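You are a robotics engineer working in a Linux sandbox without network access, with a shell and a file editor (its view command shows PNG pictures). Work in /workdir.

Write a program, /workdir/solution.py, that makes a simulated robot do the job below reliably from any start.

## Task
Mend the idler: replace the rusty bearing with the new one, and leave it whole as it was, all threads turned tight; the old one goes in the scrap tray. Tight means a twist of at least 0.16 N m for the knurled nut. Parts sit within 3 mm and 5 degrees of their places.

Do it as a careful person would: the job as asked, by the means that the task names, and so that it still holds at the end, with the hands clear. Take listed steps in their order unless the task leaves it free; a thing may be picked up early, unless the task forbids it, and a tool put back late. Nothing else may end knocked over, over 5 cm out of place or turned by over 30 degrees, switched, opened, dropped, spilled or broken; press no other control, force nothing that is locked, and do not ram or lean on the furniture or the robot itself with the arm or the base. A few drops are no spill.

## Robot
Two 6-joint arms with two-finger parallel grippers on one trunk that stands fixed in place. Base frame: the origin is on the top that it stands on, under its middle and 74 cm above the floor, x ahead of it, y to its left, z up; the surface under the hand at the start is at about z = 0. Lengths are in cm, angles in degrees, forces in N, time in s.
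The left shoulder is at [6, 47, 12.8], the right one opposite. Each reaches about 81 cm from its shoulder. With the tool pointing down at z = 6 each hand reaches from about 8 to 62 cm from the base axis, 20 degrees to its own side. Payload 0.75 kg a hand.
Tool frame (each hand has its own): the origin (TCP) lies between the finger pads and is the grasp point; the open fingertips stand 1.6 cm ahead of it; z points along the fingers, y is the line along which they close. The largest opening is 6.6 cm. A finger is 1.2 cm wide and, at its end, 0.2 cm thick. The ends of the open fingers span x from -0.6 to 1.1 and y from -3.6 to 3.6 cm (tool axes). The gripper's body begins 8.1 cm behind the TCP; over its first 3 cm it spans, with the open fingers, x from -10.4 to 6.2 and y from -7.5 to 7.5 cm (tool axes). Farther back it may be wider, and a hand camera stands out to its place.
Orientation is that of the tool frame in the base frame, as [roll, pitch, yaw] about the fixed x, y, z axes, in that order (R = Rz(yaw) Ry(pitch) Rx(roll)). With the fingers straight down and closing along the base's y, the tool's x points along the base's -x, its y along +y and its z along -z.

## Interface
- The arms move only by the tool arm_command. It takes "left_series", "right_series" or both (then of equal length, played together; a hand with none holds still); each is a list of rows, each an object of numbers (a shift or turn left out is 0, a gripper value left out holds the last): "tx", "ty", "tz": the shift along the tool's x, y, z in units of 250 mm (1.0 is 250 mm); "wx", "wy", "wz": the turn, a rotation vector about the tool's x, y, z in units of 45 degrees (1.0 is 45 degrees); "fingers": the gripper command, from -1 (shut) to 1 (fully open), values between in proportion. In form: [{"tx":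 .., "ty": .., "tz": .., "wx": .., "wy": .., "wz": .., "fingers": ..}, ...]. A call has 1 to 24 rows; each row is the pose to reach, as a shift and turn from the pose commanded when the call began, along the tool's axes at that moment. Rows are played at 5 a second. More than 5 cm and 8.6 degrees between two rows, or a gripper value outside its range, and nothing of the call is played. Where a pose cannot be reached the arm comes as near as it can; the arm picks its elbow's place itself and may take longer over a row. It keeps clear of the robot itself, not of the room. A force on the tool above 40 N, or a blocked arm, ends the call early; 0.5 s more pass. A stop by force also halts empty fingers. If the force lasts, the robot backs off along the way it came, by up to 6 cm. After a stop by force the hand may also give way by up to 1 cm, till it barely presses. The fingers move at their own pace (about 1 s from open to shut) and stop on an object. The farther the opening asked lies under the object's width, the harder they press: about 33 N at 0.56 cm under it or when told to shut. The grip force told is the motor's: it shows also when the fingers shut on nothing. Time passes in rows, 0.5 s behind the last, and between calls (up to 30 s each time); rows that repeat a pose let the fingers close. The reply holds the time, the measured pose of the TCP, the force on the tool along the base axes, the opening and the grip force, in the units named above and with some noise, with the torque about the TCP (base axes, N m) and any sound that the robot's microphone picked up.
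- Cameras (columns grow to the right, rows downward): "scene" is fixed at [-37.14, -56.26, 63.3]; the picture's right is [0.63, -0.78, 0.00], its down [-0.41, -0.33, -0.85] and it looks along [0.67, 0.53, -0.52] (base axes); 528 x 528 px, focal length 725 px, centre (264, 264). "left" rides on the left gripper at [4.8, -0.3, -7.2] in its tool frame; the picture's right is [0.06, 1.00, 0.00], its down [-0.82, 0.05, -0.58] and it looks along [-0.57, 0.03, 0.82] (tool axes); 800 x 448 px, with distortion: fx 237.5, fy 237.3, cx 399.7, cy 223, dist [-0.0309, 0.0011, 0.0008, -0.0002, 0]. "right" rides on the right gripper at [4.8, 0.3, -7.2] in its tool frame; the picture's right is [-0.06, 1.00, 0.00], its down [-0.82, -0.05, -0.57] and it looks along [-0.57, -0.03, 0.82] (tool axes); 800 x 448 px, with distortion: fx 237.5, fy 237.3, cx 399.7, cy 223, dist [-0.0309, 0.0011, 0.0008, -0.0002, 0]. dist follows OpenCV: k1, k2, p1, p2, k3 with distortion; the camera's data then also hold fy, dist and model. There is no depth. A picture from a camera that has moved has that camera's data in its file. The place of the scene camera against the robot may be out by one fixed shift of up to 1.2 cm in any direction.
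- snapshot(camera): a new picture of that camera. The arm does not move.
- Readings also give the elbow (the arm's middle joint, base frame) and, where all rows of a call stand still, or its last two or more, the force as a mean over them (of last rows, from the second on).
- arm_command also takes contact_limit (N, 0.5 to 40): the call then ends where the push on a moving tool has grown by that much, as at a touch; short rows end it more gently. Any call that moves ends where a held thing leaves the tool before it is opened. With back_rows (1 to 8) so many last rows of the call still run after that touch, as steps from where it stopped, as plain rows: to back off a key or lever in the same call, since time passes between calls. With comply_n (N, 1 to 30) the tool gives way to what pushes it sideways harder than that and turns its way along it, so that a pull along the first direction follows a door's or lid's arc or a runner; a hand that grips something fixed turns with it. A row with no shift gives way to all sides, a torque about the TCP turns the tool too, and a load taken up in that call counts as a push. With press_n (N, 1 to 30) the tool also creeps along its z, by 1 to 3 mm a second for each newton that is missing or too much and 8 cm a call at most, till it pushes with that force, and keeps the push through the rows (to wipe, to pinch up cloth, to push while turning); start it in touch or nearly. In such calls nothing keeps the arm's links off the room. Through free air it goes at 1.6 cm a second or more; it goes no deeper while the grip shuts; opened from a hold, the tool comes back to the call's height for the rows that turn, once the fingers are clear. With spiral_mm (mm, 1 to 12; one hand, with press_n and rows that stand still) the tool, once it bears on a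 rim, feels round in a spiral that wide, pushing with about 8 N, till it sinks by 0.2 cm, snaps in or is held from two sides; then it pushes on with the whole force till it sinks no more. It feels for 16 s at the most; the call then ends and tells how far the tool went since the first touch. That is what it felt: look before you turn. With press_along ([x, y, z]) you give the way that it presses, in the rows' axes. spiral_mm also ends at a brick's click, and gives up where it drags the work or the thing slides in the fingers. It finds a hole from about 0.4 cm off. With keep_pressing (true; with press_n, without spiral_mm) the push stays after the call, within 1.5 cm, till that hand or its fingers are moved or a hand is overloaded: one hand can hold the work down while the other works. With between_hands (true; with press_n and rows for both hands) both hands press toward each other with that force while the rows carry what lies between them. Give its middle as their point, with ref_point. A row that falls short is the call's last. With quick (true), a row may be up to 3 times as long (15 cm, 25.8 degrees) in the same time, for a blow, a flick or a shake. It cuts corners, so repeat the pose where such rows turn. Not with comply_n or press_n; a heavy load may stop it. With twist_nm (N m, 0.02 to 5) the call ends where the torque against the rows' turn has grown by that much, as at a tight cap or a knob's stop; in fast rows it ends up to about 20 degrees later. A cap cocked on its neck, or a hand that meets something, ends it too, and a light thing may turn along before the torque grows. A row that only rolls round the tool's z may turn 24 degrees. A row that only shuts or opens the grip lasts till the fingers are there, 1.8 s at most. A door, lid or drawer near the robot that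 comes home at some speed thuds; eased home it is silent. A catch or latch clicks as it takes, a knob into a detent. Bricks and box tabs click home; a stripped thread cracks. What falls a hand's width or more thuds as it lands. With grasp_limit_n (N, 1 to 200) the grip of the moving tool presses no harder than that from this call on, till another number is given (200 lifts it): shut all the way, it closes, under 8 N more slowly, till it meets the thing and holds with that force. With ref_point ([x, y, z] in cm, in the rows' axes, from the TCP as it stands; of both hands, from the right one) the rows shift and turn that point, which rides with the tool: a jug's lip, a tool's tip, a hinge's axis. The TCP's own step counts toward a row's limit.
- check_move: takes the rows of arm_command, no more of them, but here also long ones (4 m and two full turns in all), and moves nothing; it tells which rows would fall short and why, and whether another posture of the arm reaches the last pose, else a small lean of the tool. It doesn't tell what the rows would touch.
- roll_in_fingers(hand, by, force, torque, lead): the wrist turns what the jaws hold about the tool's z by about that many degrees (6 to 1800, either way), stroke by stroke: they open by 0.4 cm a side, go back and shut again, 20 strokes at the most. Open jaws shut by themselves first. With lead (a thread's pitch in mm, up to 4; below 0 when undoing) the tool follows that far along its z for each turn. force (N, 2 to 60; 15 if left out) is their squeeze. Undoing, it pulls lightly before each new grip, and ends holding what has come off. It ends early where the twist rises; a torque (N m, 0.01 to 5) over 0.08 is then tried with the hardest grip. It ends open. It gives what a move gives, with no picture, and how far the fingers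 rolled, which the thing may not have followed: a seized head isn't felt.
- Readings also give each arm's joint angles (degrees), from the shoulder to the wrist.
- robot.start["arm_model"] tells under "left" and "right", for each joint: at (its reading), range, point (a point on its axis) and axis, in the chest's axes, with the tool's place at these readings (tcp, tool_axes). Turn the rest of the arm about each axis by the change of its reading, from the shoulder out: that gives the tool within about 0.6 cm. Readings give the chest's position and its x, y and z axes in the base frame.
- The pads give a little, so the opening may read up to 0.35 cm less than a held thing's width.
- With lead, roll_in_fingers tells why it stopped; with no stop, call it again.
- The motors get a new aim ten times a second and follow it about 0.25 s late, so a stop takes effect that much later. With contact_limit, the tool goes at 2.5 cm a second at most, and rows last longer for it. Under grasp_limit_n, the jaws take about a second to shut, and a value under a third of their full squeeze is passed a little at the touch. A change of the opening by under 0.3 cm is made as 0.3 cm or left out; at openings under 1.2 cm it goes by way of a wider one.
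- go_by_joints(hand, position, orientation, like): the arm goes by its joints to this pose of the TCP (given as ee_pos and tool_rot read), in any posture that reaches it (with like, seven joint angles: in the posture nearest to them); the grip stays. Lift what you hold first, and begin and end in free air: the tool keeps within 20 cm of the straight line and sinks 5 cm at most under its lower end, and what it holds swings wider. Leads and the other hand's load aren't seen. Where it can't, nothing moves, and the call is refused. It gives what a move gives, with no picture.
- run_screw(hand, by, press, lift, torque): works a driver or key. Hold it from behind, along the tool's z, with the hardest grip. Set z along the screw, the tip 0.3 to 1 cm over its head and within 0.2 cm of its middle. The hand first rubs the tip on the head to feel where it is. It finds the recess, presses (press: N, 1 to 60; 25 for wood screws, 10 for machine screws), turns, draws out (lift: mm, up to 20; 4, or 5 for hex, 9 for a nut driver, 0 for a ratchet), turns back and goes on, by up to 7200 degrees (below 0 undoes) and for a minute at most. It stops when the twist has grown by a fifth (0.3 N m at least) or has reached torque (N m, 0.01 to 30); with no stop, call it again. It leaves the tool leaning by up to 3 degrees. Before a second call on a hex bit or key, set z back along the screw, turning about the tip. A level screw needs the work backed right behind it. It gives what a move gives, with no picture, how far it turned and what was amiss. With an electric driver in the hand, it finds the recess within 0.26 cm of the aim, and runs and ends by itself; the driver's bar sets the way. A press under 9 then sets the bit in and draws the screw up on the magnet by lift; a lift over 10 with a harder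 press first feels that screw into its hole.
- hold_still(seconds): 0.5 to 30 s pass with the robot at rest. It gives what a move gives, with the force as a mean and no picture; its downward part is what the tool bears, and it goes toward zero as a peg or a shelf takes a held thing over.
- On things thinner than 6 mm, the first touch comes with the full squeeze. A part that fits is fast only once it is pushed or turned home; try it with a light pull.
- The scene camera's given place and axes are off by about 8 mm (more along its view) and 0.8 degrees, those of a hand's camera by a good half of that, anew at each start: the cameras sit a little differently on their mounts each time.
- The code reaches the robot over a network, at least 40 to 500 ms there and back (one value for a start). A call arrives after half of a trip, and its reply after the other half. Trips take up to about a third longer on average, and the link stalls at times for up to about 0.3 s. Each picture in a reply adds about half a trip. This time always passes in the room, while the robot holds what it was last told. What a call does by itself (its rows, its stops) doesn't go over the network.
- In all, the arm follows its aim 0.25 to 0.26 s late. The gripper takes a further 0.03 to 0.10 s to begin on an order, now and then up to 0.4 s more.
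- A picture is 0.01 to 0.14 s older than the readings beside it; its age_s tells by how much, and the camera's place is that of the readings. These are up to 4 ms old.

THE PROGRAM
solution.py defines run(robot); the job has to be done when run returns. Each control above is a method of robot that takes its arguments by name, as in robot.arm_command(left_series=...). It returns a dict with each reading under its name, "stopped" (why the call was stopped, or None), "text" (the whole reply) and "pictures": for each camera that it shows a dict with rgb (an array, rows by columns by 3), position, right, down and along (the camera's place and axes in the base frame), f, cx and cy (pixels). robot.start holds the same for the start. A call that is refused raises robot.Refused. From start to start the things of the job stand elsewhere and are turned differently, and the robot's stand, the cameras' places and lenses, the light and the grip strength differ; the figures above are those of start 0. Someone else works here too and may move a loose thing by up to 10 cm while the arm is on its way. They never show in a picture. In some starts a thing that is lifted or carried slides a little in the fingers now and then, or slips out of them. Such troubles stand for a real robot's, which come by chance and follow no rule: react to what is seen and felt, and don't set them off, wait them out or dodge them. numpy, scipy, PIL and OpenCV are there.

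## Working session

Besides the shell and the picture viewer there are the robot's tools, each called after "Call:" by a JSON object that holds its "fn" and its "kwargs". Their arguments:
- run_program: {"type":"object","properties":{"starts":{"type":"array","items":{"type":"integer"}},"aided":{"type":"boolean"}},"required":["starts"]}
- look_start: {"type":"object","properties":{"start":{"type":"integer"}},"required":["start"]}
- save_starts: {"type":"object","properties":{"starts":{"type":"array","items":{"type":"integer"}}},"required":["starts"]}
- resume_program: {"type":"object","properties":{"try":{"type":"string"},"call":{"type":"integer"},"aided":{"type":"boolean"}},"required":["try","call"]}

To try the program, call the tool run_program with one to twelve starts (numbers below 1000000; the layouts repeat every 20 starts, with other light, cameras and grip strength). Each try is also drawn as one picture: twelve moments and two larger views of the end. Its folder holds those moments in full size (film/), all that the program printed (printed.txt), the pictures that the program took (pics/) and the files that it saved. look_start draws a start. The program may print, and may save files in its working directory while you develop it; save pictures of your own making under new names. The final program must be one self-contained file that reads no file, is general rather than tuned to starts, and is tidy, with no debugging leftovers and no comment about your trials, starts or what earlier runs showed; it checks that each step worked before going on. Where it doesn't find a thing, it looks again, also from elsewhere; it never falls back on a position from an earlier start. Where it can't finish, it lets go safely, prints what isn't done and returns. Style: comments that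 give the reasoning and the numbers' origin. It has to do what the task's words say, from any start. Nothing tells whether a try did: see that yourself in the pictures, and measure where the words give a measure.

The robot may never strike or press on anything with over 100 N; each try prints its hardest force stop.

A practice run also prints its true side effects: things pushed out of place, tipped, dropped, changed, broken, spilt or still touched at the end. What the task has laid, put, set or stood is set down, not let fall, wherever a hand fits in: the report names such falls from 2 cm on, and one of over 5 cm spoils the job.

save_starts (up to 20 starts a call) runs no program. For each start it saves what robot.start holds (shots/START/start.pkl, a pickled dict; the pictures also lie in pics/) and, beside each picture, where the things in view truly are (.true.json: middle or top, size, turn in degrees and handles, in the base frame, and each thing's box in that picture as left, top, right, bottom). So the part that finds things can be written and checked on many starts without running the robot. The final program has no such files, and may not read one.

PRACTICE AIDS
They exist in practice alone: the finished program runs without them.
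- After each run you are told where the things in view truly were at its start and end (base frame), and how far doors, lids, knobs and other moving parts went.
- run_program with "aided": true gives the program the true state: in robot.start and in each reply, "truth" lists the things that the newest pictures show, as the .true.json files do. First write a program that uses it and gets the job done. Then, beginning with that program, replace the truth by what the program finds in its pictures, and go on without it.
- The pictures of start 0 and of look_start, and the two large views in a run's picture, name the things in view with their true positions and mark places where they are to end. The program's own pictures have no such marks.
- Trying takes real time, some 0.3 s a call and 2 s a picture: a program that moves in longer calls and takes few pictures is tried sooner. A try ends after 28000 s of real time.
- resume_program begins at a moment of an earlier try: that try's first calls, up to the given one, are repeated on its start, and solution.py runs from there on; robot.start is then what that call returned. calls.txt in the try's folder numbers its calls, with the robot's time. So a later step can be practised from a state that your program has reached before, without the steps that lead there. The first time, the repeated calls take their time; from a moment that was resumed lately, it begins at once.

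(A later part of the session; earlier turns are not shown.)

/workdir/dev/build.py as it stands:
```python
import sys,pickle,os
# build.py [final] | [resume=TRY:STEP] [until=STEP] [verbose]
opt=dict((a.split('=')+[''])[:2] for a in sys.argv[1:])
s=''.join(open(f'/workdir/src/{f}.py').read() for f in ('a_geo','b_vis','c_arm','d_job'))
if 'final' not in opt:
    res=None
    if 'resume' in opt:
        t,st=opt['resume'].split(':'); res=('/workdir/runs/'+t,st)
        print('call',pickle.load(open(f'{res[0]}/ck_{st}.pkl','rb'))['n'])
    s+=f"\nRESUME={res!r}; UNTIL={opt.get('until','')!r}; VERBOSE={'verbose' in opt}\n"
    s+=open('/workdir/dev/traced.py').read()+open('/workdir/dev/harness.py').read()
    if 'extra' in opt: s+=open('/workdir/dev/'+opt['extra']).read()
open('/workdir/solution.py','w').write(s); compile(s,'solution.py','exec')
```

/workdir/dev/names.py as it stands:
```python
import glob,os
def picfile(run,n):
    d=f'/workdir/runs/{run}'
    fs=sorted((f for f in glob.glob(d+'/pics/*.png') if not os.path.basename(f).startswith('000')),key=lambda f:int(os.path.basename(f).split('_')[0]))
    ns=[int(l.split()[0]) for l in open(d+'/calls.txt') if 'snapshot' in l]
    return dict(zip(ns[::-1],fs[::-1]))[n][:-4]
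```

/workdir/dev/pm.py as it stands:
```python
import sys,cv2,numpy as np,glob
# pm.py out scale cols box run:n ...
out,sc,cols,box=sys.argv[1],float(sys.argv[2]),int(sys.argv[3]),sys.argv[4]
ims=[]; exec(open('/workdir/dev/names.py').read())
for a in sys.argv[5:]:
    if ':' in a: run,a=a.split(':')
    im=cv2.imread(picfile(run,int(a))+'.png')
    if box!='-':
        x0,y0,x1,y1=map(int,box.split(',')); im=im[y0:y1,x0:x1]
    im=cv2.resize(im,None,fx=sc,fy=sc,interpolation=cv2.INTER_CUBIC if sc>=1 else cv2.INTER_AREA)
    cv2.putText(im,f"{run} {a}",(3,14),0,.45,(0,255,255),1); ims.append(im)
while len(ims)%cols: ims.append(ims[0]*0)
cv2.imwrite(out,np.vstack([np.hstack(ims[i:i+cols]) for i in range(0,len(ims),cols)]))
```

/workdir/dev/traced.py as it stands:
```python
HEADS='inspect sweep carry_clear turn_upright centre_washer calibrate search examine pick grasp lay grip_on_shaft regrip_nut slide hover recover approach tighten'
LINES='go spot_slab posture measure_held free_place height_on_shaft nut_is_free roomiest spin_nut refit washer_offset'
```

View /workdir/runs/063_start1005/film/05_341s.png

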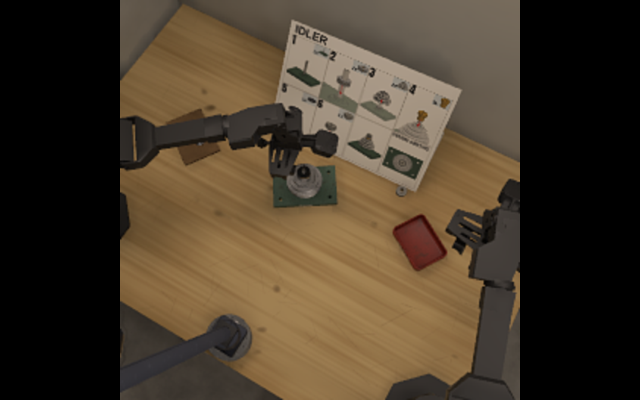

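```bash
cd /workdir && python3 dev/pm.py tmp/m1005.png 1.4 3 250,60,550,300 063_start1005:136 148 170 189 191 193 && echo ok
```

```text
ok
```

View /workdir/tmp/m1005.png

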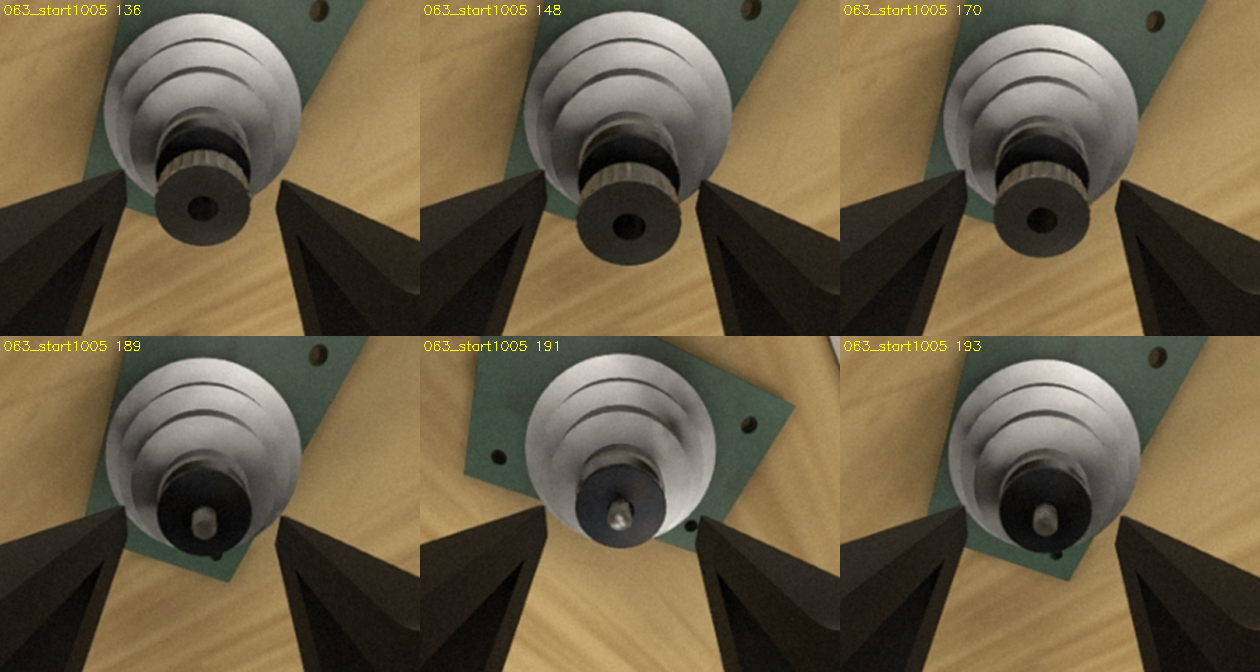

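```bash
cd /workdir && cat dev/harness.py; cat dev/tr.sh; ls runs | grep -E "start(5|25|45|65|85|105|125|145|165|185|205|225|245|265|305|325|345|365|385|405)$"
```

```text
# ======================= DEV HARNESS =======================
import pickle, traceback, sys, functools
np.set_printoptions(precision=2, suppress=True, linewidth=220)
class Proxy:
    def __init__(s, robot, n=0):
        s.r, s.n, s.start, s.Refused, s.truth, s.t = robot, n, robot.start, robot.Refused, {}, 0
        s.note(robot.start)
    def note(s, r):
        s.t = r.get('t', s.t); s.last = r
        for t in r.get('truth') or []:
            if 'centre' in t: s.truth[t['name']] = dict(t, n=s.n)
    def __getattr__(s, k):
        f = getattr(s.r, k)
        def g(**kw):
            try: r = f(**kw)
            except s.Refused as e: trace('REFUSED', e); print('[refused]', end=' '); raise
            s.n += 1; s.note(r); return r
        return g
TRACE = open('trace.txt', 'w'); LOG = []; CALLS = []; DEPTH = [0]; PX = [None]; JOB = [None]
def trace(*a):
    print(f'{PX[0].n:4d} {PX[0].t:6.1f} ' + '  ' * DEPTH[0], *a, file=TRACE, flush=True)
def brief(v):
    if isinstance(v, Arm): return v.side
    if isinstance(v, Part): return v.name
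    if isinstance(v, Picture): return 'pic'
    if isinstance(v, np.ndarray): return f'{v[:3,3]}/{lean(v):.1f}' if v.shape == (4, 4) else str(v)
    if isinstance(v, (float, np.floating)): return f'{v:.2f}'
    if isinstance(v, tuple) and len(v) < 4: return '(' + ','.join(map(brief, v)) + ')'
    if isinstance(v, (list, type({}.values()))): return f'[{len(v)}]'
    return str(v)[:60]
def tipof(a):
    B = a.bracket()[:3, 3] if a.anchor is not None else 0
    return f'tip {a.tool()[:3,3]-B} lean {lean(a.tool()):.1f} q5 {a.q[5]:.0f} open {a.opening:.2f} Mz {a.twist:.2f}' + (f' part {(a.tool()@a.held)[:3,3]-B}/{lean(a.tool()@a.held):.1f}' if a.part and a.held is not None else '') + (f' STOP {a.stopped}' if a.stopped else '')
def traced(cls, name, head=False):
    import inspect
    static = isinstance(inspect.getattr_static(cls, name), staticmethod); f = getattr(cls, name)
    def g(*a, **k):
        arm = next((x for x in a if isinstance(x, Arm)), None)
        if arm is None and not static and name not in ('posture', 'free_place'): arm = a[0].main
        args = ', '.join([brief(x) for x in a[0 if static else 1:]] + [f'{n}={brief(v)}' for n, v in k.items()])
        if name in ('refit', 'spot', 'spot_slab'): args = ''
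        if head: trace(f'> {name}({args})')
        DEPTH[0] += 1
        try: r = f(*a, **k)
        finally: DEPTH[0] -= 1
        if name != 'refit' or sys._getframe(1).f_code.co_name in ('close_in', 'lay'):
            trace(f'< {name}' if head else f'{name}({args})', '=', brief(r), tipof(arm) if arm else '', f'held {brief(arm.held)}' if name == 'measure_held' else '')
        return r
    setattr(cls, name, staticmethod(g) if static else g)
for n in 'settle lower roll grip release move'.split(): traced(Arm, n)
for n in HEADS.split(): traced(Job, n, True)
for n in LINES.split(): traced(Job, n)
_snap, _call, _sight = Arm.snap, Arm.call, Arm.sight
SEEN = {}
def snap(self):
    p = _snap(self); P = PX[0]
    LOG.append(dict(n=P.n, side=self.side, cam=self.camera(), tool=self.tool(), B=None if self.anchor is None else self.bracket(), open=self.opening, mount=self.mount, lens=self.lens(), held=self.held, part=self.part and self.part.name, truth=P.last.get('truth'), fn=sys._getframe(1).f_code.co_name + '/' + sys._getframe(2).f_code.co_name))
    for k, t in P.truth.items():
        if t['n'] == P.n and 'leaflet' not in k:
            v = (t['centre'], t['tilt'], t['yaw'] if 'brack' in k or 'nut' in k else 0)
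            if SEEN.get(k) != v: SEEN[k] = v; trace('      TRUE', k, *v)
    return p
def call(self, rows, **kw):
    try: _call(self, rows, **kw)
    finally:
        r = PX[0].last; h = self.side
        CALLS.append(dict(n=PX[0].n, side=h, q=self.q, qc=self.command, way=self.way.copy(), F=r.get(h + '_mean force', r[h + '_force']), M=r[h + '_wrist_torque'], load=self.load, part=self.part and self.part.name))
        if self.stopped: trace('STOPPED', self.stopped, 'F', r[h + '_force'])
        for l in r['text'].split('\n'):
            if any(w in l.lower() for w in ('sound', 'thud', 'click', 'crack', 'heard')): trace('SOUND', l[:150])
        if VERBOSE and self.part: trace('   .', tipof(self), 'F', np.array(r.get(h + '_mean force', r[h + '_force'])))
def sight(self, *a, **k):
    b = inv(self.bracket()) @ self.tool(); r = _sight(self, *a, **k); d = (inv(self.bracket()) @ self.tool())[:3, 3] - b[:3, 3]
    trace('sighted', r, 'shift', d)
    if LOG: LOG[-1].update(cam=self.camera(), tool=self.tool(), B=self.bracket(), mount=self.mount, lens=self.lens())
    return r
_play = Arm.play
def play(self, poses, free=True):
    top = max(M[2, 3] for M in poses)
    if any(norm(gap(M, self.home)) < .01 for M in poses[1:-1]): trace('DETOUR')
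    elif top > 26 and top > max(poses[0][2, 3], poses[-1][2, 3]) + 2: trace('HIGHWAY')
    return _play(self, poses, free)
Arm.snap, Arm.call, Arm.sight, Arm.play = snap, call, sight, play
PARTS = {p.name: p for p in (NUT, STACK, OLD, NEW)}
def enc(v):
    return ('part', v.name) if isinstance(v, Part) else ('arm', v.side) if isinstance(v, Arm) else ('list', [enc(x) for x in v]) if isinstance(v, list) else ('dict', [(enc(k), enc(x)) for k, x in v.items()]) if isinstance(v, dict) else ('raw', v)
def dump(job):
    return dict(n=PX[0].n, job={k: enc(v) for k, v in job.__dict__.items()}, arms={a.side: {k: enc(v) for k, v in a.__dict__.items() if k != 'robot'} for a in job.arms})
def restore(robot, S):
    job = Job.__new__(Job); arms = {h: Arm.__new__(Arm) for h in S['arms']}
    dec = lambda e: PARTS[e[1]] if e[0] == 'part' else arms[e[1]] if e[0] == 'arm' else [dec(x) for x in e[1]] if e[0] == 'list' else {dec(k): dec(x) for k, x in e[1]} if e[0] == 'dict' else e[1]
    for h, a in arms.items(): a.__dict__.update({k: dec(v) for k, v in S['arms'][h].items()}, robot=robot, home=pose(pointing_down(180), [35, .8 * SHOULDER[h][1], 28]))
    job.__dict__.update({k: dec(v) for k, v in S['job'].items()})
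    return job
SHORT = 'survey nutoff stackoff scrap newon stackon nuton rest'.split()
_ti = Trouble.__init__
def ti(self, *a):
    _ti(self, *a); trace('TROUBLE', *a); print(f'[{PX[0].n}: {a[0]}]', end=' ')
Trouble.__init__ = ti
def run(robot):
    import time; t0 = time.time()
    S = pickle.load(open(f'{RESUME[0]}/ck_{RESUME[1]}.pkl', 'rb')) if RESUME else None
    P = PX[0] = Proxy(robot, S['n'] if S else 0)
    job = JOB[0] = restore(P, S) if S else Job(P)
    steps = list(zip(SHORT, [f for _, f in job.steps()]))
    if S: steps = steps[SHORT.index(RESUME[1]):]
    try:
        for name, step in steps:
            pickle.dump(dump(job), open(f'ck_{name}.pkl', 'wb'))
            trace('=====', name); print(f'{name}@{P.n}', end=' ')
            job.persist(step)
            if name == UNTIL: break
        print('DONE', P.n, P.t, job.main.side, f'wall {time.time() - t0:.0f} cpu {time.process_time():.0f}')
    except Exception as e:
        trace(traceback.format_exc()); print('FAILED', P.n, repr(e))
    pickle.dump(dict(pics=LOG, calls=CALLS), open('log.pkl', 'wb'))
#!/bin/bash
# tr.sh run from to [exclude-regex] [width]
awk -v a=$2 -v b=$3 '$1+0>=a && $1+0<=b' /workdir/runs/$1/trace.txt | sed -E 's/ +/ /g; s/^ //; s/^([0-9]+) [0-9.]+ /\1 /; s/= None //; s/lean /l/; s/(right|left), //; s/\[ /[/g; s/ \]/]/g; s/(settle|move|go)\([^)]*\)/\1/' | grep -vE "> |release|best_yaw|${4:-NOTHING}" | cut -c1-${5:-150}
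005_start5
016_start5
018_start5
019_start5
020_start5
027_start5
028_start5
030_start105
031_start105
031_start125
032_start105
033_start5
034_start105
035_start105
038_start145
038_start165
041_start185
042_start205
045_start205
048_start225
053_start245
054_start245
061_start365
062_start265
```

```bash
cd /workdir && cp solution.py tmp/solution_final1.py && python3 dev/build.py until=nutoff && echo built
```

```text
built
```

```bash
cd /workdir && python3 dev/build.py until=nutoff verbose && for r in 053_start245 054_start245 061_start365 062_start265; do echo $r; grep -E "nut_is_free|STOPPED" runs/$r/trace.txt | sed -E 's/ +/ /g' | cut -c1-170; done
```

```text
053_start245
054_start245
 111 220.9 nut_is_free(-30) = False tip [ 0.13 -0.48 11.64] lean 0.6 q5 -165 open 2.46 Mz 0.01 part [-0. -0.16 10.95]/1.0 
 132 255.4 nut_is_free(-30) = True tip [ 0.21 -0.69 12.4 ] lean 0.5 q5 -156 open 2.50 Mz -0.04 part [ 0.12 -0.33 11.81]/0.8 
 510 886.5 nut_is_free() = False tip [ 0.18 -0.23 11.29] lean 0.9 q5 166 open 2.46 Mz 0.00 part [-0.11 -0. 10.63]/0.9 
 581 1031.2 STOPPED stopped in row 17 (left hand): the torque grew by the amount asked; the commanded pose is now the measured one F [11.5, -11.9, 9.4]
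061_start365
 132 237.3 nut_is_free(-30) = False tip [ 0.06 -0.33 11.68] lean 0.5 q5 -164 open 2.59 Mz 0.03 part [-0.05 -0.06 11.03]/0.3 
 145 259.3 nut_is_free(-30) = True tip [-0.07 -0.48 12.28] lean 0.6 q5 -146 open 2.59 Mz -0.03 part [-0.08 -0.22 11.64]/0.7 
 519 862.6 nut_is_free() = False tip [ 0.19 -0.27 11.38] lean 0.5 q5 166 open 2.59 Mz 0.02 part [-0.14 -0.02 10.82]/0.7 
 587 998.3 STOPPED stopped in row 8 (left hand): the torque grew by the amount asked; the commanded pose is now the measured one F [7.5, -9.0, 6.3]
062_start265
 121 219.1 nut_is_free(-30) = False tip [ 0.08 -0.33 11.52] lean 1.5 q5 -165 open 2.58 Mz -0.01 part [-0.04 0.01 10.85]/1.1 
 136 243.2 nut_is_free(-30) = True tip [ 0.3 -0.34 12.1 ] lean 1.7 q5 -165 open 2.59 Mz -0.01 part [ 0.2 -0.05 11.47]/1.6 
 528 841.7 nut_is_free() = False tip [ 0.04 -0.15 11.37] lean 2.1 q5 166 open 2.58 Mz 0.00 part [-0.17 0.01 10.67]/0.8 
 587 953.6 STOPPED stopped in row 16 (left hand): the torque grew by the amount asked; the commanded pose is now the measured one F [8.3, -9.9, 5.0]
```

Call:
{"fn": "run_program", "kwargs": {"starts": [1005,425,445,465,485,505], "aided": true}}

```text
start 1005: the program ran to its end; ended at 293 s after 168 calls; force stops 1, the hardest at 40 N; side effects: none; picture: runs/064_start1005/film.png
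truly, at the start (base frame, cm): idler bracket middle [41.0, 4.7, 5.5], turned -57.0 degrees; new bearing middle [38.3, 35.3, 1.5], turned -165.0 degrees; step pulley middle [41.0, 4.7, 6.4], turned -57.0 degrees; flanged bush middle [41.0, 4.7, 8.4], turned -57.0 degrees; end washer middle [41.0, 4.7, 9.9], turned -57.0 degrees; knurled nut middle [41.0, 4.7, 10.9], turned -57.0 degrees; scrap top [42.2, -27.1, 0.4], turned -122.0 degrees; scrap tray middle [42.2, -27.1, 1.3], turned -122.0 degrees; spares board middle [38.6, 37.6, 0.8], turned -123.0 degrees; pulley leaflet middle [62.3, 1.2, 13.3], turned -87.0 degrees
truly, at the end (base frame, cm): idler bracket middle [41.0, 4.7, 5.5], turned -57.0 degrees; new bearing middle [38.3, 35.3, 1.5], turned -165.0 degrees; step pulley middle [41.0, 4.7, 6.4], turned -57.0 degrees; flanged bush middle [41.0, 4.7, 8.4], turned -57.0 degrees; end washer middle [41.0, 4.7, 9.9], turned -57.0 degrees; knurled nut middle [31.0, 18.0, 0.8], turned 58.0 degrees; scrap top [42.2, -27.1, 0.4], turned -122.0 degrees; spares board middle [38.6, 37.6, 0.8], turned -123.0 degrees; scrap tray middle [42.2, -27.1, 1.3], turned -122.0 degrees; pulley leaflet middle [62.3, 1.2, 13.3], turned -87.0 degrees
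survey@0 nutoff@34 DONE 168 292.7 left wall 517 cpu 5

start 425: the program ran to its end; ended at 316 s after 153 calls; force stops 0; side effects: none; picture: runs/064_start425/film.png
truly, at the start (base frame, cm): idler bracket middle [41.0, 4.7, 5.5], turned -57.0 degrees; new bearing middle [38.3, 35.3, 1.5], turned -165.0 degrees; step pulley middle [41.0, 4.7, 6.4], turned -57.0 degrees; flanged bush middle [41.0, 4.7, 8.4], turned -57.0 degrees; end washer middle [41.0, 4.7, 9.9], turned -57.0 degrees; knurled nut middle [41.0, 4.7, 10.9], turned -57.0 degrees; scrap top [42.2, -27.1, 0.4], turned -122.0 degrees; scrap tray middle [42.2, -27.1, 1.3], turned -122.0 degrees; pulley leaflet middle [62.3, 1.2, 13.3], turned -87.0 degrees; spares board middle [38.6, 37.6, 0.8], turned -123.0 degrees
truly, at the end (base frame, cm): idler bracket middle [41.0, 4.7, 5.5], turned -56.0 degrees; new bearing middle [38.3, 35.3, 1.5], turned -165.0 degrees; step pulley middle [41.0, 4.7, 6.4], turned -56.0 degrees; flanged bush middle [41.0, 4.7, 8.4], turned -56.0 degrees; end washer middle [41.0, 4.7, 9.9], turned -56.0 degrees; knurled nut middle [38.0, 21.1, 0.8], turned 70.0 degrees; scrap top [42.2, -27.1, 0.4], turned -122.0 degrees; spares board middle [38.6, 37.6, 0.8], turned -123.0 degrees; pulley leaflet middle [62.3, 1.2, 13.3], turned -87.0 degrees; scrap tray middle [42.2, -27.1, 1.3], turned -122.0 degrees
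survey@0 nutoff@35 DONE 153 314.9 left wall 561 cpu 5

start 445: the program ran to its end; ended at 446 s after 273 calls; force stops 0; side effects: none; picture: runs/064_start445/film.png
truly, at the start (base frame, cm): idler bracket middle [41.0, 4.7, 5.5], turned -57.0 degrees; new bearing middle [38.3, 35.3, 1.5], turned -165.0 degrees; step pulley middle [41.0, 4.7, 6.4], turned -57.0 degrees; flanged bush middle [41.0, 4.7, 8.4], turned -57.0 degrees; end washer middle [41.0, 4.7, 9.9], turned -57.0 degrees; knurled nut middle [41.0, 4.7, 10.9], turned -57.0 degrees; scrap top [42.2, -27.1, 0.4], turned -122.0 degrees; scrap tray middle [42.2, -27.1, 1.3], turned -122.0 degrees; spares board middle [38.6, 37.6, 0.8], turned -123.0 degrees; pulley leaflet middle [62.3, 1.2, 13.3], turned -87.0 degrees
truly, at the end (base frame, cm): idler bracket middle [41.0, 4.6, 5.5], turned -57.0 degrees; step pulley middle [41.0, 4.6, 6.4], turned -57.0 degrees; flanged bush middle [41.0, 4.6, 8.4], turned -57.0 degrees; end washer middle [41.0, 4.7, 9.9], turned -57.0 degrees; knurled nut middle [30.8, 17.8, 0.8], turned -15.0 degrees; scrap top [42.2, -27.1, 0.4], turned -122.0 degrees; spares board middle [38.6, 37.6, 0.8], turned -123.0 degrees; scrap tray middle [42.2, -27.1, 1.3], turned -122.0 degrees; pulley leaflet middle [62.3, 1.2, 13.3], turned -87.0 degrees
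survey@0 nutoff@36 [142: the nut slipped out of the left hand] DONE 273 445.7 left wall 744 cpu 10

start 465: the program ran to its end; ended at 283 s after 160 calls; force stops 0; side effects: none; picture: runs/064_start465/film.png
truly, at the start (base frame, cm): idler bracket middle [41.0, 4.7, 5.5], turned -57.0 degrees; new bearing middle [38.3, 35.3, 1.5], turned -165.0 degrees; step pulley middle [41.0, 4.7, 6.4], turned -57.0 degrees; flanged bush middle [41.0, 4.7, 8.4], turned -57.0 degrees; end washer middle [41.0, 4.7, 9.9], turned -57.0 degrees; knurled nut middle [41.0, 4.7, 10.9], turned -57.0 degrees; scrap top [42.2, -27.1, 0.4], turned -122.0 degrees; pulley leaflet middle [62.3, 1.2, 13.3], turned -87.0 degrees; scrap tray middle [42.2, -27.1, 1.3], turned -122.0 degrees; spares board middle [38.6, 37.6, 0.8], turned -123.0 degrees
truly, at the end (base frame, cm): idler bracket middle [41.0, 4.7, 5.5], turned -57.0 degrees; new bearing middle [38.3, 35.3, 1.5], turned -165.0 degrees; step pulley middle [41.0, 4.7, 6.4], turned -57.0 degrees; flanged bush middle [41.0, 4.7, 8.4], turned -57.0 degrees; end washer middle [41.0, 4.7, 9.9], turned -57.0 degrees; knurled nut middle [30.8, 18.2, 0.8], turned 168.0 degrees; scrap top [42.2, -27.1, 0.4], turned -122.0 degrees; spares board middle [38.6, 37.6, 0.8], turned -123.0 degrees; scrap tray middle [42.2, -27.1, 1.3], turned -122.0 degrees; pulley leaflet middle [62.3, 1.2, 13.3], turned -87.0 degrees
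survey@0 nutoff@34 DONE 160 282.4 left wall 498 cpu 5

start 485: the program ran to its end; ended at 349 s after 168 calls; force stops 0; side effects: none; picture: runs/064_start485/film.png
truly, at the start (base frame, cm): idler bracket middle [41.0, 4.7, 5.5], turned -57.0 degrees; new bearing middle [38.3, 35.3, 1.5], turned -165.0 degrees; step pulley middle [41.0, 4.7, 6.4], turned -57.0 degrees; flanged bush middle [41.0, 4.7, 8.4], turned -57.0 degrees; end washer middle [41.0, 4.7, 9.9], turned -57.0 degrees; knurled nut middle [41.0, 4.7, 10.9], turned -57.0 degrees; scrap top [42.2, -27.1, 0.4], turned -122.0 degrees; scrap tray middle [42.2, -27.1, 1.3], turned -122.0 degrees; pulley leaflet middle [62.3, 1.2, 13.3], turned -87.0 degrees; spares board middle [38.6, 37.6, 0.8], turned -123.0 degrees
truly, at the end (base frame, cm): idler bracket middle [41.0, 4.8, 5.5], turned -56.0 degrees; new bearing middle [38.3, 35.3, 1.5], turned -165.0 degrees; step pulley middle [41.0, 4.8, 6.4], turned -56.0 degrees; flanged bush middle [41.0, 4.8, 8.4], turned -56.0 degrees; end washer middle [41.0, 4.8, 9.9], turned -56.0 degrees; knurled nut middle [39.1, 21.5, 0.8], turned 76.0 degrees; scrap top [42.2, -27.1, 0.4], turned -122.0 degrees; spares board middle [38.6, 37.6, 0.8], turned -123.0 degrees; pulley leaflet middle [62.3, 1.2, 13.3], turned -87.0 degrees; scrap tray middle [42.2, -27.1, 1.3], turned -122.0 degrees
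survey@0 nutoff@36 DONE 168 347.9 left wall 613 cpu 6

start 505: the program ran to its end; ended at 276 s after 150 calls; force stops 0; side effects: none; picture: runs/064_start505/film.png
truly, at the start (base frame, cm): idler bracket middle [41.0, 4.7, 5.5], turned -57.0 degrees; new bearing middle [38.3, 35.3, 1.5], turned -165.0 degrees; step pulley middle [41.0, 4.7, 6.4], turned -57.0 degrees; flanged bush middle [41.0, 4.7, 8.4], turned -57.0 degrees; end washer middle [41.0, 4.7, 9.9], turned -57.0 degrees; knurled nut middle [41.0, 4.7, 10.9], turned -57.0 degrees; scrap top [42.2, -27.1, 0.4], turned -122.0 degrees; scrap tray middle [42.2, -27.1, 1.3], turned -122.0 degrees; pulley leaflet middle [62.3, 1.2, 13.3], turned -87.0 degrees; spares board middle [38.6, 37.6, 0.8], turned -123.0 degrees
truly, at the end (base frame, cm): idler bracket middle [41.0, 4.7, 5.5], turned -57.0 degrees; new bearing middle [38.3, 35.3, 1.5], turned -165.0 degrees; step pulley middle [41.0, 4.7, 6.4], turned -57.0 degrees; flanged bush middle [41.0, 4.7, 8.4], turned -57.0 degrees; end washer middle [41.0, 4.7, 9.9], turned -57.0 degrees; knurled nut middle [31.0, 18.1, 0.8], turned 167.0 degrees; scrap top [42.2, -27.1, 0.4], turned -122.0 degrees; spares board middle [38.6, 37.6, 0.8], turned -123.0 degrees; scrap tray middle [42.2, -27.1, 1.3], turned -122.0 degrees; pulley leaflet middle [62.3, 1.2, 13.3], turned -87.0 degrees
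survey@0 nutoff@34 DONE 150 275.6 left wall 485 cpu 5
```

```bash
cd /workdir && dev/tr.sh 064_start1005 90 160 "sighted|TRUE (idler|step|fl|end|sp|scrap|new)" 190 | sed 's/open //'
```

```text
90 grip(nut, [42.03 4.34 10.4]/0.0, 18) = True tip [0.18 -0.22 11.05] l0.7 q5 165 2.60 Mz -0.02 part [-0.04 -0.05 10.4]/0.5 
90 < regrip_nut tip [0.18 -0.22 11.05] l0.7 q5 165 2.60 Mz -0.02 part [-0.04 -0.05 10.4]/0.5 
91 . tip [0.2 -0.23 11.21] l0.6 q5 165 2.60 Mz 0.00 part [-0.02 -0.07 10.56]/0.5 F [-15.1 18.3 -9.6]
92 . tip [-0.09 -0.39 11.56] l0.6 q5 -136 2.52 Mz -0.05 part [-0.07 -0.12 10.91]/1.0 F [15.3 -16.5 6.1]
92 roll(-302, 20) = -301.59 tip [-0.09 -0.39 11.56] l0.6 q5 -136 2.52 Mz -0.05 part [-0.07 -0.12 10.91]/1.0 
92 spin_nut(-302) = True tip [-0.09 -0.39 11.56] l0.6 q5 -136 2.52 Mz -0.05 part [-0.07 -0.12 10.91]/1.0 
95 settle tip [-0.11 -0.43 11.22] l0.4 q5 -137 4.52 Mz -0.06 
96 roll(303.20) = 303.01 tip [0.25 -0.33 11.27] l0.3 q5 166 4.52 Mz -0.01 
97 TRUE knurled nut [41.0, 4.7, 11.3] 0 84.0
97 height_on_shaft(nut, 0.05) = 10.51 tip [0.24 -0.35 11.28] l0.4 q5 166 4.52 Mz -0.01 
100 settle tip [0.24 -0.13 11.07] l0.4 q5 166 4.52 Mz -0.02 
101 grip(nut, [42.03 4.35 10.51]/0.0, 18) = True tip [0.15 -0.18 11.04] l0.3 q5 166 2.60 Mz 0.04 part [-0.03 -0.04 10.51]/0.1 
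101 < regrip_nut tip [0.15 -0.18 11.04] l0.3 q5 166 2.60 Mz 0.04 part [-0.03 -0.04 10.51]/0.1 
102 . tip [0.16 -0.22 11.04] l0.4 q5 166 2.60 Mz 0.00 part [-0.02 -0.08 10.5]/0.1 F [-5.5 7.7 -13.]
103 . tip [-0.09 -0.38 11.51] l0.1 q5 -136 2.50 Mz -0.08 part [-0.07 -0.16 10.97]/0.4 F [11.3 -13. 4.7]
103 roll(-302, 20) = -301.69 tip [-0.09 -0.38 11.51] l0.1 q5 -136 2.50 Mz -0.08 part [-0.07 -0.16 10.97]/0.4 
103 spin_nut(-302) = True tip [-0.09 -0.38 11.51] l0.1 q5 -136 2.50 Mz -0.08 part [-0.07 -0.16 10.97]/0.4 
105 settle tip [-0.15 -0.34 11.37] l0.0 q5 -136 4.50 Mz 0.00 
106 roll(302.22) = 302.05 tip [0.03 -0.14 10.95] l0.5 q5 166 4.50 Mz 0.03 
107 TRUE knurled nut [41.0, 4.7, 11.4] 0 11.0
107 height_on_shaft(nut, 0.05) = 10.59 tip [0.06 -0.12 10.96] l0.5 q5 166 4.50 Mz 0.03 
109 settle tip [0.23 -0.24 11.24] l0.1 q5 166 4.50 Mz 0.02 
110 grip(nut, [42.01 4.33 10.59]/0.0, 18) = True tip [0.11 -0.13 11.18] l0.4 q5 166 2.60 Mz -0.02 part [-0.02 -0.03 10.59]/0.0 
110 < regrip_nut tip [0.11 -0.13 11.18] l0.4 q5 166 2.60 Mz -0.02 part [-0.02 -0.03 10.59]/0.0 
111 . tip [0.14 -0.19 11.3] l0.4 q5 166 2.62 Mz -0.01 part [0.01 -0.08 10.71]/0.0 F [-15.3 18.9 -14.9]
112 . tip [-0.08 -0.24 11.69] l0.3 q5 -136 2.52 Mz -0.07 part [-0.06 -0.08 11.1]/0.5 F [10.7 -11.8 2.5]
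112 roll(-302, 20) = -301.73 tip [-0.08 -0.24 11.69] l0.3 q5 -136 2.52 Mz -0.07 part [-0.06 -0.08 11.1]/0.5 
112 spin_nut(-302) = True tip [-0.08 -0.24 11.69] l0.3 q5 -136 2.52 Mz -0.07 part [-0.06 -0.08 11.1]/0.5 
115 settle tip [-0.13 -0.26 11.36] l0.4 q5 -136 4.52 Mz 0.00 
116 roll(301.77) = 301.33 tip [0.11 -0.04 11.06] l0.7 q5 166 4.52 Mz 0.03 
117 TRUE knurled nut [41.0, 4.7, 11.5] 0 -61.0
117 height_on_shaft(nut, 0.05) = 10.72 tip [0.12 -0.03 11.05] l0.7 q5 166 4.52 Mz 0.03 
120 settle tip [0.27 -0.2 11.28] l0.4 q5 165 4.52 Mz -0.08 
121 grip(nut, [42.01 4.32 10.72]/0.0, 18) = True tip [0.26 -0.18 11.27] l0.5 q5 165 2.60 Mz 0.00 part [0.01 0.02 10.72]/0.5 
121 < regrip_nut tip [0.26 -0.18 11.27] l0.5 q5 165 2.60 Mz 0.00 part [0.01 0.02 10.72]/0.5 
122 . tip [0.26 -0.23 11.26] l0.4 q5 165 2.60 Mz -0.03 part [0.01 -0.04 10.71]/0.4 F [-6.9 8.8 -11.9]
123 . tip [-0.05 -0.37 11.75] l0.5 q5 -136 2.50 Mz -0.01 part [-0.02 -0.05 11.2]/0.3 F [6.3 -5.3 -1.3]
123 roll(-302, 20) = -301.80 tip [-0.05 -0.37 11.75] l0.5 q5 -136 2.50 Mz -0.01 part [-0.02 -0.05 11.2]/0.3 
123 spin_nut(-302) = True tip [-0.05 -0.37 11.75] l0.5 q5 -136 2.50 Mz -0.01 part [-0.02 -0.05 11.2]/0.3 
124 . tip [-0.05 -0.38 11.75] l0.5 q5 -136 2.46 Mz -0.01 part [-0.02 -0.06 11.2]/0.3 F [0.98 -1.01 -3.36]
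125 . tip [-0.03 -0.41 11.77] l0.5 q5 -136 2.46 Mz -0.01 part [0. -0.09 11.22]/0.3 F [-18.2 22.7 -23.4]
126 STOPPED stopped in row 2 (left hand): the force on the tool passed its limit at 40 N (the readings are from after the stop); the commanded pose is now the measured one F [-3.3, 4.3, -4.7
126 . tip [-0.04 -0.36 11.77] l0.6 q5 -138 2.46 Mz 0.08 part [-0.01 -0.04 11.22]/0.4 STOP stopped in row 2 (left hand): the force on the tool passed its limit at 40 N (the readings are 
126 roll(-10.00, 4) = -1.18 tip [-0.04 -0.36 11.77] l0.6 q5 -138 2.46 Mz 0.08 part [-0.01 -0.04 11.22]/0.4 STOP stopped in row 2 (left hand): the force on the tool passed its limit at 4
127 . tip [-0.02 -0.39 11.77] l0.7 q5 -137 2.46 Mz -0.02 part [0.01 -0.06 11.22]/0.5 F [-5.8 6.8 -7.8]
128 . tip [0.03 -0.4 11.78] l0.7 q5 -147 2.46 Mz -0.03 part [0.01 -0.07 11.23]/0.5 F [-14.3 19.2 -12.7]
128 roll(-10.00, 4) = -9.69 tip [0.03 -0.4 11.78] l0.7 q5 -147 2.46 Mz -0.03 part [0.01 -0.07 11.23]/0.5 
129 . tip [0.03 -0.4 11.78] l0.7 q5 -147 2.46 Mz 0.05 part [0.01 -0.07 11.23]/0.5 F [-16.2 21.4 -14.1]
130 . tip [0.08 -0.38 11.79] l0.8 q5 -156 2.46 Mz -0.06 part [0.01 -0.07 11.24]/0.6 F [-14.8 17.4 -11.1]
130 roll(-10.00, 4) = -9.37 tip [0.08 -0.38 11.79] l0.8 q5 -156 2.46 Mz -0.06 part [0.01 -0.07 11.24]/0.6 
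131 . tip [0.11 -0.38 11.81] l0.8 q5 -156 2.46 Mz 0.07 part [0.04 -0.07 11.26]/0.6 F [-19.1 23. -16.3]
132 . tip [0.11 -0.38 11.81] l0.7 q5 -156 2.46 Mz 0.05 part [0.04 -0.07 11.26]/0.5 F [-19.3 24. -16.1]
133 . tip [0.11 -0.38 11.81] l0.8 q5 -156 2.46 Mz 0.02 part [0.04 -0.07 11.26]/0.6 F [-20. 22.9 -16.2]
134 . tip [0.08 -0.34 11.79] l0.8 q5 -155 2.46 Mz 0.09 part [0.01 -0.02 11.24]/0.6 F [9.1 -10.2 7.7]
134 nut_is_free(-30) = False tip [0.08 -0.34 11.79] l0.8 q5 -155 2.46 Mz 0.09 part [0.01 -0.02 11.24]/0.6 
137 settle tip [0.02 -0.37 11.28] l1.1 q5 -155 4.48 Mz 0.03 
138 roll(321.03) = 320.85 tip [0.32 -0.24 11.71] l0.7 q5 166 4.48 Mz 0.02 
139 TRUE knurled nut [41.0, 4.7, 11.6] 0 -114.0
139 height_on_shaft(nut, 0.05) = 10.81 tip [0.31 -0.25 11.71] l0.7 q5 166 4.48 Mz 0.02 
146 settle tip [0.21 -0.29 11.32] l0.5 q5 166 4.48 Mz 0.01 
147 grip(nut, [42.02 4.32 10.81]/0.0, 18) = True tip [0.21 -0.2 11.48] l0.6 q5 166 2.52 Mz 0.00 part [-0.01 -0.02 10.81]/0.5 
147 < regrip_nut tip [0.21 -0.2 11.48] l0.6 q5 166 2.52 Mz 0.00 part [-0.01 -0.02 10.81]/0.5 
148 . tip [0.21 -0.2 11.49] l0.6 q5 166 2.52 Mz 0.06 part [-0.01 -0.02 10.82]/0.5 F [5.9 -6.9 3.4]
149 . tip [0.03 -0.6 11.8] l0.7 q5 -135 2.52 Mz -0.05 part [0.08 -0.31 11.13]/0.8 F [-8.4 10.4 -6.1]
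149 roll(-302, 20) = -301.37 tip [0.03 -0.6 11.8] l0.7 q5 -135 2.52 Mz -0.05 part [0.08 -0.31 11.13]/0.8 
149 spin_nut(-302) = True tip [0.03 -0.6 11.8] l0.7 q5 -135 2.52 Mz -0.05 part [0.08 -0.31 11.13]/0.8 
150 . tip [0.03 -0.6 11.8] l0.7 q5 -135 2.48 Mz -0.09 part [0.08 -0.31 11.13]/0.7 F [-5.28 6.48 -4.78]
151 . tip [0.13 -0.68 12.05] l1.0 q5 -135 2.48 Mz 0.04 part [0.18 -0.4 11.37]/1.1 F [-9.1 8.9 -5.7]
152 . tip [0.21 -0.71 12.1] l1.1 q5 -145 2.48 Mz -0.07 part [0.22 -0.43 11.43]/1.3 F [-6.5 7.3 -5.4]
152 roll(-10.00, 4) = -9.77 tip [0.21 -0.71 12.1] l1.1 q5 -145 2.48 Mz -0.07 part [0.22 -0.43 11.43]/1.3 
152 nut_is_free(-30) = True tip [0.21 -0.71 12.1] l1.1 q5 -145 2.48 Mz -0.07 part [0.22 -0.43 11.43]/1.3 
153 . tip [0.11 -0.42 12.73] l0.6 q5 -144 2.48 Mz 0.01 part [0.11 -0.14 12.06]/0.8 F [4.8 -5.7 -2.8]
153 move tip [0.11 -0.42 12.73] l0.6 q5 -144 2.48 Mz 0.01 part [0.11 -0.14 12.06]/0.8 
153 free_place(5, [2]) = [25. 4. 0.]/0.0 
153 free_place(4.37, [1], [25. 4. 0.]/0.0) = [32. 18. 0.]/0.0 
153 roomiest(nut, [-18.12 -3.12 11.88 26.88 41.88 56.88 71.88 86.88 101.88 116.88 131.88 146.88 161.88 176.88 191.88 206.88 221.88 236.88 251.88 266.88 281.88], [1], <function Job.lay.<local
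154 . tip [-9.95 14.02 12.51] l0.2 q5 -2 2.46 Mz 0.07 part [-9.76 13.8 11.84]/0.2 F [8.7 -10.5 -0.2]
155 . tip [-10.03 14.18 3.06] l0.2 q5 -2 2.46 Mz 0.02 part [-9.83 13.96 2.39]/0.2 F [1.1 -0.3 4.7]
155 go tip [-10.03 14.18 3.06] l0.2 q5 -2 2.46 Mz 0.02 part [-9.83 13.96 2.39]/0.2 
156 TRUE knurled nut [31.1, 18.5, 3.0] 2 58.0
156 measure_held(left) = True tip [-10.03 14.18 3.06] l0.2 q5 -2 2.46 Mz 0.02 part [-9.8 13.94 2.19]/0.9 held [-0.33 0.01 0.88]/1.1
157 . tip [-10.23 13.93 1.6] l0.9 q5 -2 2.46 Mz -0.11 part [-10. 13.68 0.73]/0.3 F [0.9 0. 5.2]
157 move tip [-10.23 13.93 1.6] l0.9 q5 -2 2.46 Mz -0.11 part [-10. 13.68 0.73]/0.3 
158 . tip [-10.21 14.04 1.29] l1.2 q5 -3 2.46 Mz 0.06 part [-9.97 13.79 0.41]/0.2 F [3.5 -2.4 2.9]
159 . tip [-10.21 13.89 1.39] l1.1 q5 -3 2.46 Mz -0.02 part [-9.97 13.64 0.52]/0.2 F [-6.4 8.7 0.8]
160 . tip [-10.3 14.02 1.09] l1.1 q5 -3 2.46 Mz -0.01 part [-10.06 13.77 0.22]/0.2 F [1.8 -1.2 4.1]
```

```bash
cd /workdir && dev/tr.sh 064_start445 112 146 "sighted|TRUE (idler|step|fl|end|sp|scrap|new)" 170 | sed 's/open //'
```

```text
112 . tip [-0.15 -0.54 11.72] l0.8 q5 -136 2.46 Mz -0.07 part [-0.12 -0.19 10.88]/0.9 F [0.33 -0.59 -4.09]
113 . tip [-0.15 -0.55 11.72] l0.8 q5 -137 2.46 Mz 0.02 part [-0.12 -0.2 10.88]/0.9 F [0.8 0.3 -7.4]
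114 . tip [-0.07 -0.54 11.72] l0.8 q5 -146 2.46 Mz -0.05 part [-0.1 -0.19 10.88]/0.8 F [0.1 0.2 -4.9]
114 roll(-10.00, 4) = -9.77 tip [-0.07 -0.54 11.72] l0.8 q5 -146 2.46 Mz -0.05 part [-0.1 -0.19 10.88]/0.8 
115 . tip [-0.06 -0.54 11.72] l0.8 q5 -146 2.46 Mz 0.00 part [-0.09 -0.19 10.88]/0.8 F [-0.6 0.9 -5.6]
116 . tip [0.03 -0.53 11.73] l0.8 q5 -156 2.46 Mz -0.04 part [-0.06 -0.19 10.89]/0.8 F [-4.6 4.1 -7.1]
116 roll(-10.00, 4) = -9.57 tip [0.03 -0.53 11.73] l0.8 q5 -156 2.46 Mz -0.04 part [-0.06 -0.19 10.89]/0.8 
117 . tip [0.03 -0.53 11.73] l0.8 q5 -156 2.46 Mz -0.05 part [-0.06 -0.19 10.89]/0.8 F [-2.8 4.3 -7.3]
118 . tip [0.11 -0.49 11.7] l0.8 q5 -166 2.46 Mz -0.07 part [-0.04 -0.17 10.86]/0.8 F [2.8 -3.4 -2.9]
118 roll(-10.00, 4) = -9.76 tip [0.11 -0.49 11.7] l0.8 q5 -166 2.46 Mz -0.07 part [-0.04 -0.17 10.86]/0.8 
119 . tip [0.11 -0.49 11.7] l0.8 q5 -166 2.46 Mz -0.10 part [-0.04 -0.17 10.86]/0.8 F [2.3 -3.1 -3.]
120 . tip [0.11 -0.49 11.7] l0.8 q5 -166 2.46 Mz -0.05 part [-0.04 -0.17 10.86]/0.8 F [2.35 -2.85 -2.82]
121 . tip [0.11 -0.49 11.7] l0.8 q5 -166 2.46 Mz -0.10 part [-0.04 -0.17 10.86]/0.8 F [2.37 -2.78 -2.97]
122 . tip [0.09 -0.46 11.71] l0.9 q5 -166 2.46 Mz -0.04 part [-0.05 -0.14 10.87]/0.9 F [15. -18.3 9.4]
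122 nut_is_free(-30) = False tip [0.09 -0.46 11.71] l0.9 q5 -166 2.46 Mz -0.04 part [-0.05 -0.14 10.87]/0.9 
126 settle tip [0.17 -0.36 11.44] l0.3 q5 -166 4.46 Mz 0.02 
127 roll(331.66) = 331.23 tip [0.29 -0.26 10.8] l0.5 q5 166 4.46 Mz 0.04 
128 TRUE knurled nut [41.0, 4.6, 11.5] 0 4.0
128 height_on_shaft(nut, 0.05) = 10.76 tip [0.28 -0.28 10.78] l0.6 q5 166 4.46 Mz 0.04 
132 settle tip [0.34 -0.22 11.28] l0.3 q5 165 4.46 Mz -0.04 
133 grip(nut, [42.3 4.49 10.76]/0.0, 18) = True tip [0.32 -0.36 11.33] l0.2 q5 165 2.53 Mz 0.01 part [-0.06 -0.07 10.76]/0.2 
133 < regrip_nut tip [0.32 -0.36 11.33] l0.2 q5 165 2.53 Mz 0.01 part [-0.06 -0.07 10.76]/0.2 
134 . tip [0.32 -0.39 11.33] l0.2 q5 165 2.53 Mz 0.03 part [-0.06 -0.1 10.76]/0.2 F [-16.5 19. -12.7]
135 . tip [-0.14 -0.58 11.54] l0.2 q5 -137 2.50 Mz -0.04 part [-0.1 -0.1 10.96]/0.1 F [-0.7 -0.3 -3.1]
135 roll(-302, 20) = -301.73 tip [-0.14 -0.58 11.54] l0.2 q5 -137 2.50 Mz -0.04 part [-0.1 -0.1 10.96]/0.1 
135 spin_nut(-302) = True tip [-0.14 -0.58 11.54] l0.2 q5 -137 2.50 Mz -0.04 part [-0.1 -0.1 10.96]/0.1 
136 . tip [-0.16 -0.56 11.53] l0.3 q5 -137 2.46 Mz -0.04 part [-0.12 -0.09 10.96]/0.2 F [9.05 -11.45 4.7]
137 . tip [-0.13 -0.59 11.55] l0.2 q5 -137 2.46 Mz 0.03 part [-0.09 -0.11 10.97]/0.2 F [-11.6 14.6 -13.5]
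138 . tip [-0.03 -0.61 11.79] l0.5 q5 -147 2.46 Mz -0.05 part [-0.07 -0.14 11.21]/0.4 F [7.6 -9. -0.3]
138 roll(-10.00, 4) = -9.86 tip [-0.03 -0.61 11.79] l0.5 q5 -147 2.46 Mz -0.05 part [-0.07 -0.14 11.21]/0.4 
139 . tip [0.03 -0.72 12.36] l0.9 q5 -147 2.46 Mz 0.02 part [-0.01 -0.25 11.78]/0.8 F [9.1 -9.8 2.1]
140 . tip [0.19 -0.79 12.22] l1.1 q5 -157 2.46 Mz -0.01 part [0.07 -0.34 11.64]/1.0 F [13.6 -15.4 3.]
140 roll(-10.00, 4) = -10.07 tip [0.19 -0.79 12.22] l1.1 q5 -157 2.46 Mz -0.01 part [0.07 -0.34 11.64]/1.0 
140 nut_is_free(-30) = True tip [0.19 -0.79 12.22] l1.1 q5 -157 2.46 Mz -0.01 part [0.07 -0.34 11.64]/1.0 
141 . tip [0.07 -0.53 13.04] l1.5 q5 -157 2.46 Mz 0.00 part [-0.04 -0.08 12.45]/1.4 F [17. -21.5 3.5]
141 move tip [0.07 -0.53 13.04] l1.5 q5 -157 2.46 Mz 0.00 part [-0.04 -0.08 12.45]/1.4 
141 free_place(5, [2]) = [25. 4. 0.]/0.0 
141 free_place(4.37, [1], [25. 4. 0.]/0.0) = [32. 18. 0.]/0.0 
141 roomiest(nut, [-18.12 -3.12 11.88 26.88 41.88 56.88 71.88 86.88 101.88 116.88 131.88 146.88 161.88 176.88 191.88 206.88 221.88 236.88 251.88 266.88 281.88], [1], <fun
142 TROUBLE the nut slipped out of the left hand
142 STOPPED stopped in row 7 (left hand): the held thing left the tool; the commanded pose is now the measured one F [3.6, -3.3, 2.5]
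145 move tip [-2.21 2.47 15.92] l0.9 q5 -124 4.72 Mz -0.01 
146 go tip [-2.66 3.61 15.24] l3.8 q5 -2 4.72 Mz 0.05 
```

```bash
cd /workdir && cat > solution.py <<'E'
def run(robot):
    def show(tag, r):
        print(tag, r.get('t'), r['left_ee_pos'], r['left_tool_rot'], r['left_joint angles'], r['left_force'], r['left_opening'], r.get('stopped'))
    def look():
        r = robot.snapshot(camera='left')
        print('   ', [(t['name'], t.get('centre'), t.get('tilt'), t.get('yaw')) for t in r.get('truth') or [] if 'nut' in t['name'] or 'brack' in t['name']])
    show('start', robot.start); look()
    for k in range(5):
        show('lift', robot.arm_command(left_series=[dict(tz=-.25/25)]*3)); look()
    raise SystemExit('probe only')
E
```

```text
(no output)
```

Call:
{"fn": "resume_program", "kwargs": {"try": "063_start1005", "call": 184, "aided": true}}

```text
start 1005: the program crashed; ended at 317 s after 11 calls; force stops 0; side effects: id nut is still touched; picture: runs/065_start1005/film.png
truly, at the start (base frame, cm): idler bracket middle [41.0, 4.7, 5.5], turned -57.0 degrees; new bearing middle [38.3, 35.3, 1.5], turned -165.0 degrees; step pulley middle [41.0, 4.7, 6.4], turned -57.0 degrees; flanged bush middle [41.0, 4.7, 8.4], turned -57.0 degrees; end washer middle [41.0, 4.7, 9.9], turned -57.0 degrees; knurled nut middle [41.0, 4.7, 10.9], turned -57.0 degrees; scrap top [42.2, -27.1, 0.4], turned -122.0 degrees; scrap tray middle [42.2, -27.1, 1.3], turned -122.0 degrees; spares board middle [38.6, 37.6, 0.8], turned -123.0 degrees; pulley leaflet middle [62.3, 1.2, 13.3], turned -87.0 degrees
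truly, at the end (base frame, cm): idler bracket middle [41.0, 4.7, 5.5], turned -57.0 degrees; new bearing middle [38.3, 35.3, 1.5], turned -165.0 degrees; step pulley middle [41.0, 4.7, 6.4], turned -57.0 degrees; flanged bush middle [41.0, 4.7, 8.4], turned -57.0 degrees; end washer middle [41.0, 4.6, 9.9], turned -57.0 degrees; knurled nut middle [41.5, 4.0, 15.0], turned -175.0 degrees; scrap top [42.2, -27.1, 0.4], turned -122.0 degrees; pulley leaflet middle [62.3, 1.2, 13.3], turned -87.0 degrees; scrap tray middle [42.2, -27.1, 1.3], turned -122.0 degrees; spares board middle [38.6, 37.6, 0.8], turned -123.0 degrees
start 310.2 [41.82, 5.17, 13.21] [-179.7, 2.2, -65.4] [49.7, 47.4, 0.0, 34.2, -0.9, 100.5, 164.1] [-3.6, 3.7, -5.7] 2.48 None
    [('idler bracket', [41.0, 4.7, 5.5], 0, -57.0), ('knurled nut', [41.4, 4.2, 12.1], 3, -174.0)]
lift 311.6 [41.9, 5.08, 13.8] [-179.6, 1.8, -65.4] [49.7, 47.6, 0.0, 32.5, -0.9, 101.4, 164.1] [-5.4, 6.1, -7.1] 2.48 None
    [('idler bracket', [41.0, 4.7, 5.5], 0, -57.0), ('knurled nut', [41.4, 4.1, 12.7], 4, -174.0)]
lift 313.0 [41.89, 5.11, 14.01] [-179.6, 1.8, -65.4] [49.7, 47.7, 0.0, 31.9, -0.9, 101.9, 164.1] [-6.1, 6.8, -7.7] 2.48 None
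    [('idler bracket', [41.0, 4.7, 5.5], 0, -57.0), ('knurled nut', [41.4, 4.2, 12.9], 4, -174.0)]
lift 314.3 [41.89, 5.1, 14.35] [-179.5, 1.7, -65.4] [49.7, 47.9, 0.0, 30.9, -0.9, 102.6, 164.1] [-6.9, 6.8, -7.2] 2.48 None
    [('idler bracket', [41.0, 4.7, 5.5], 0, -57.0), ('knurled nut', [41.4, 4.2, 13.2], 4, -174.0)]
lift 315.7 [41.89, 5.01, 15.32] [-179.4, 0.9, -65.4] [49.8, 48.0, 0.0, 28.9, -0.9, 103.9, 164.2] [-1.4, 1.3, -1.7] 2.48 None
    [('idler bracket', [41.0, 4.7, 5.5], 0, -57.0), ('knurled nut', [41.5, 4.1, 14.3], 5, -174.0)]
lift 317.0 [41.86, 4.98, 16.02] [-179.3, 0.5, -65.3] [49.8, 48.0, 0.0, 27.5, -0.8, 104.7, 164.2] [-14.1, 16.4, -6.7] 2.48 None
    [('idler bracket', [41.0, 4.7, 5.5], 0, -57.0), ('knurled nut', [41.5, 4.0, 15.0], 5, -175.0)]
probe only
```

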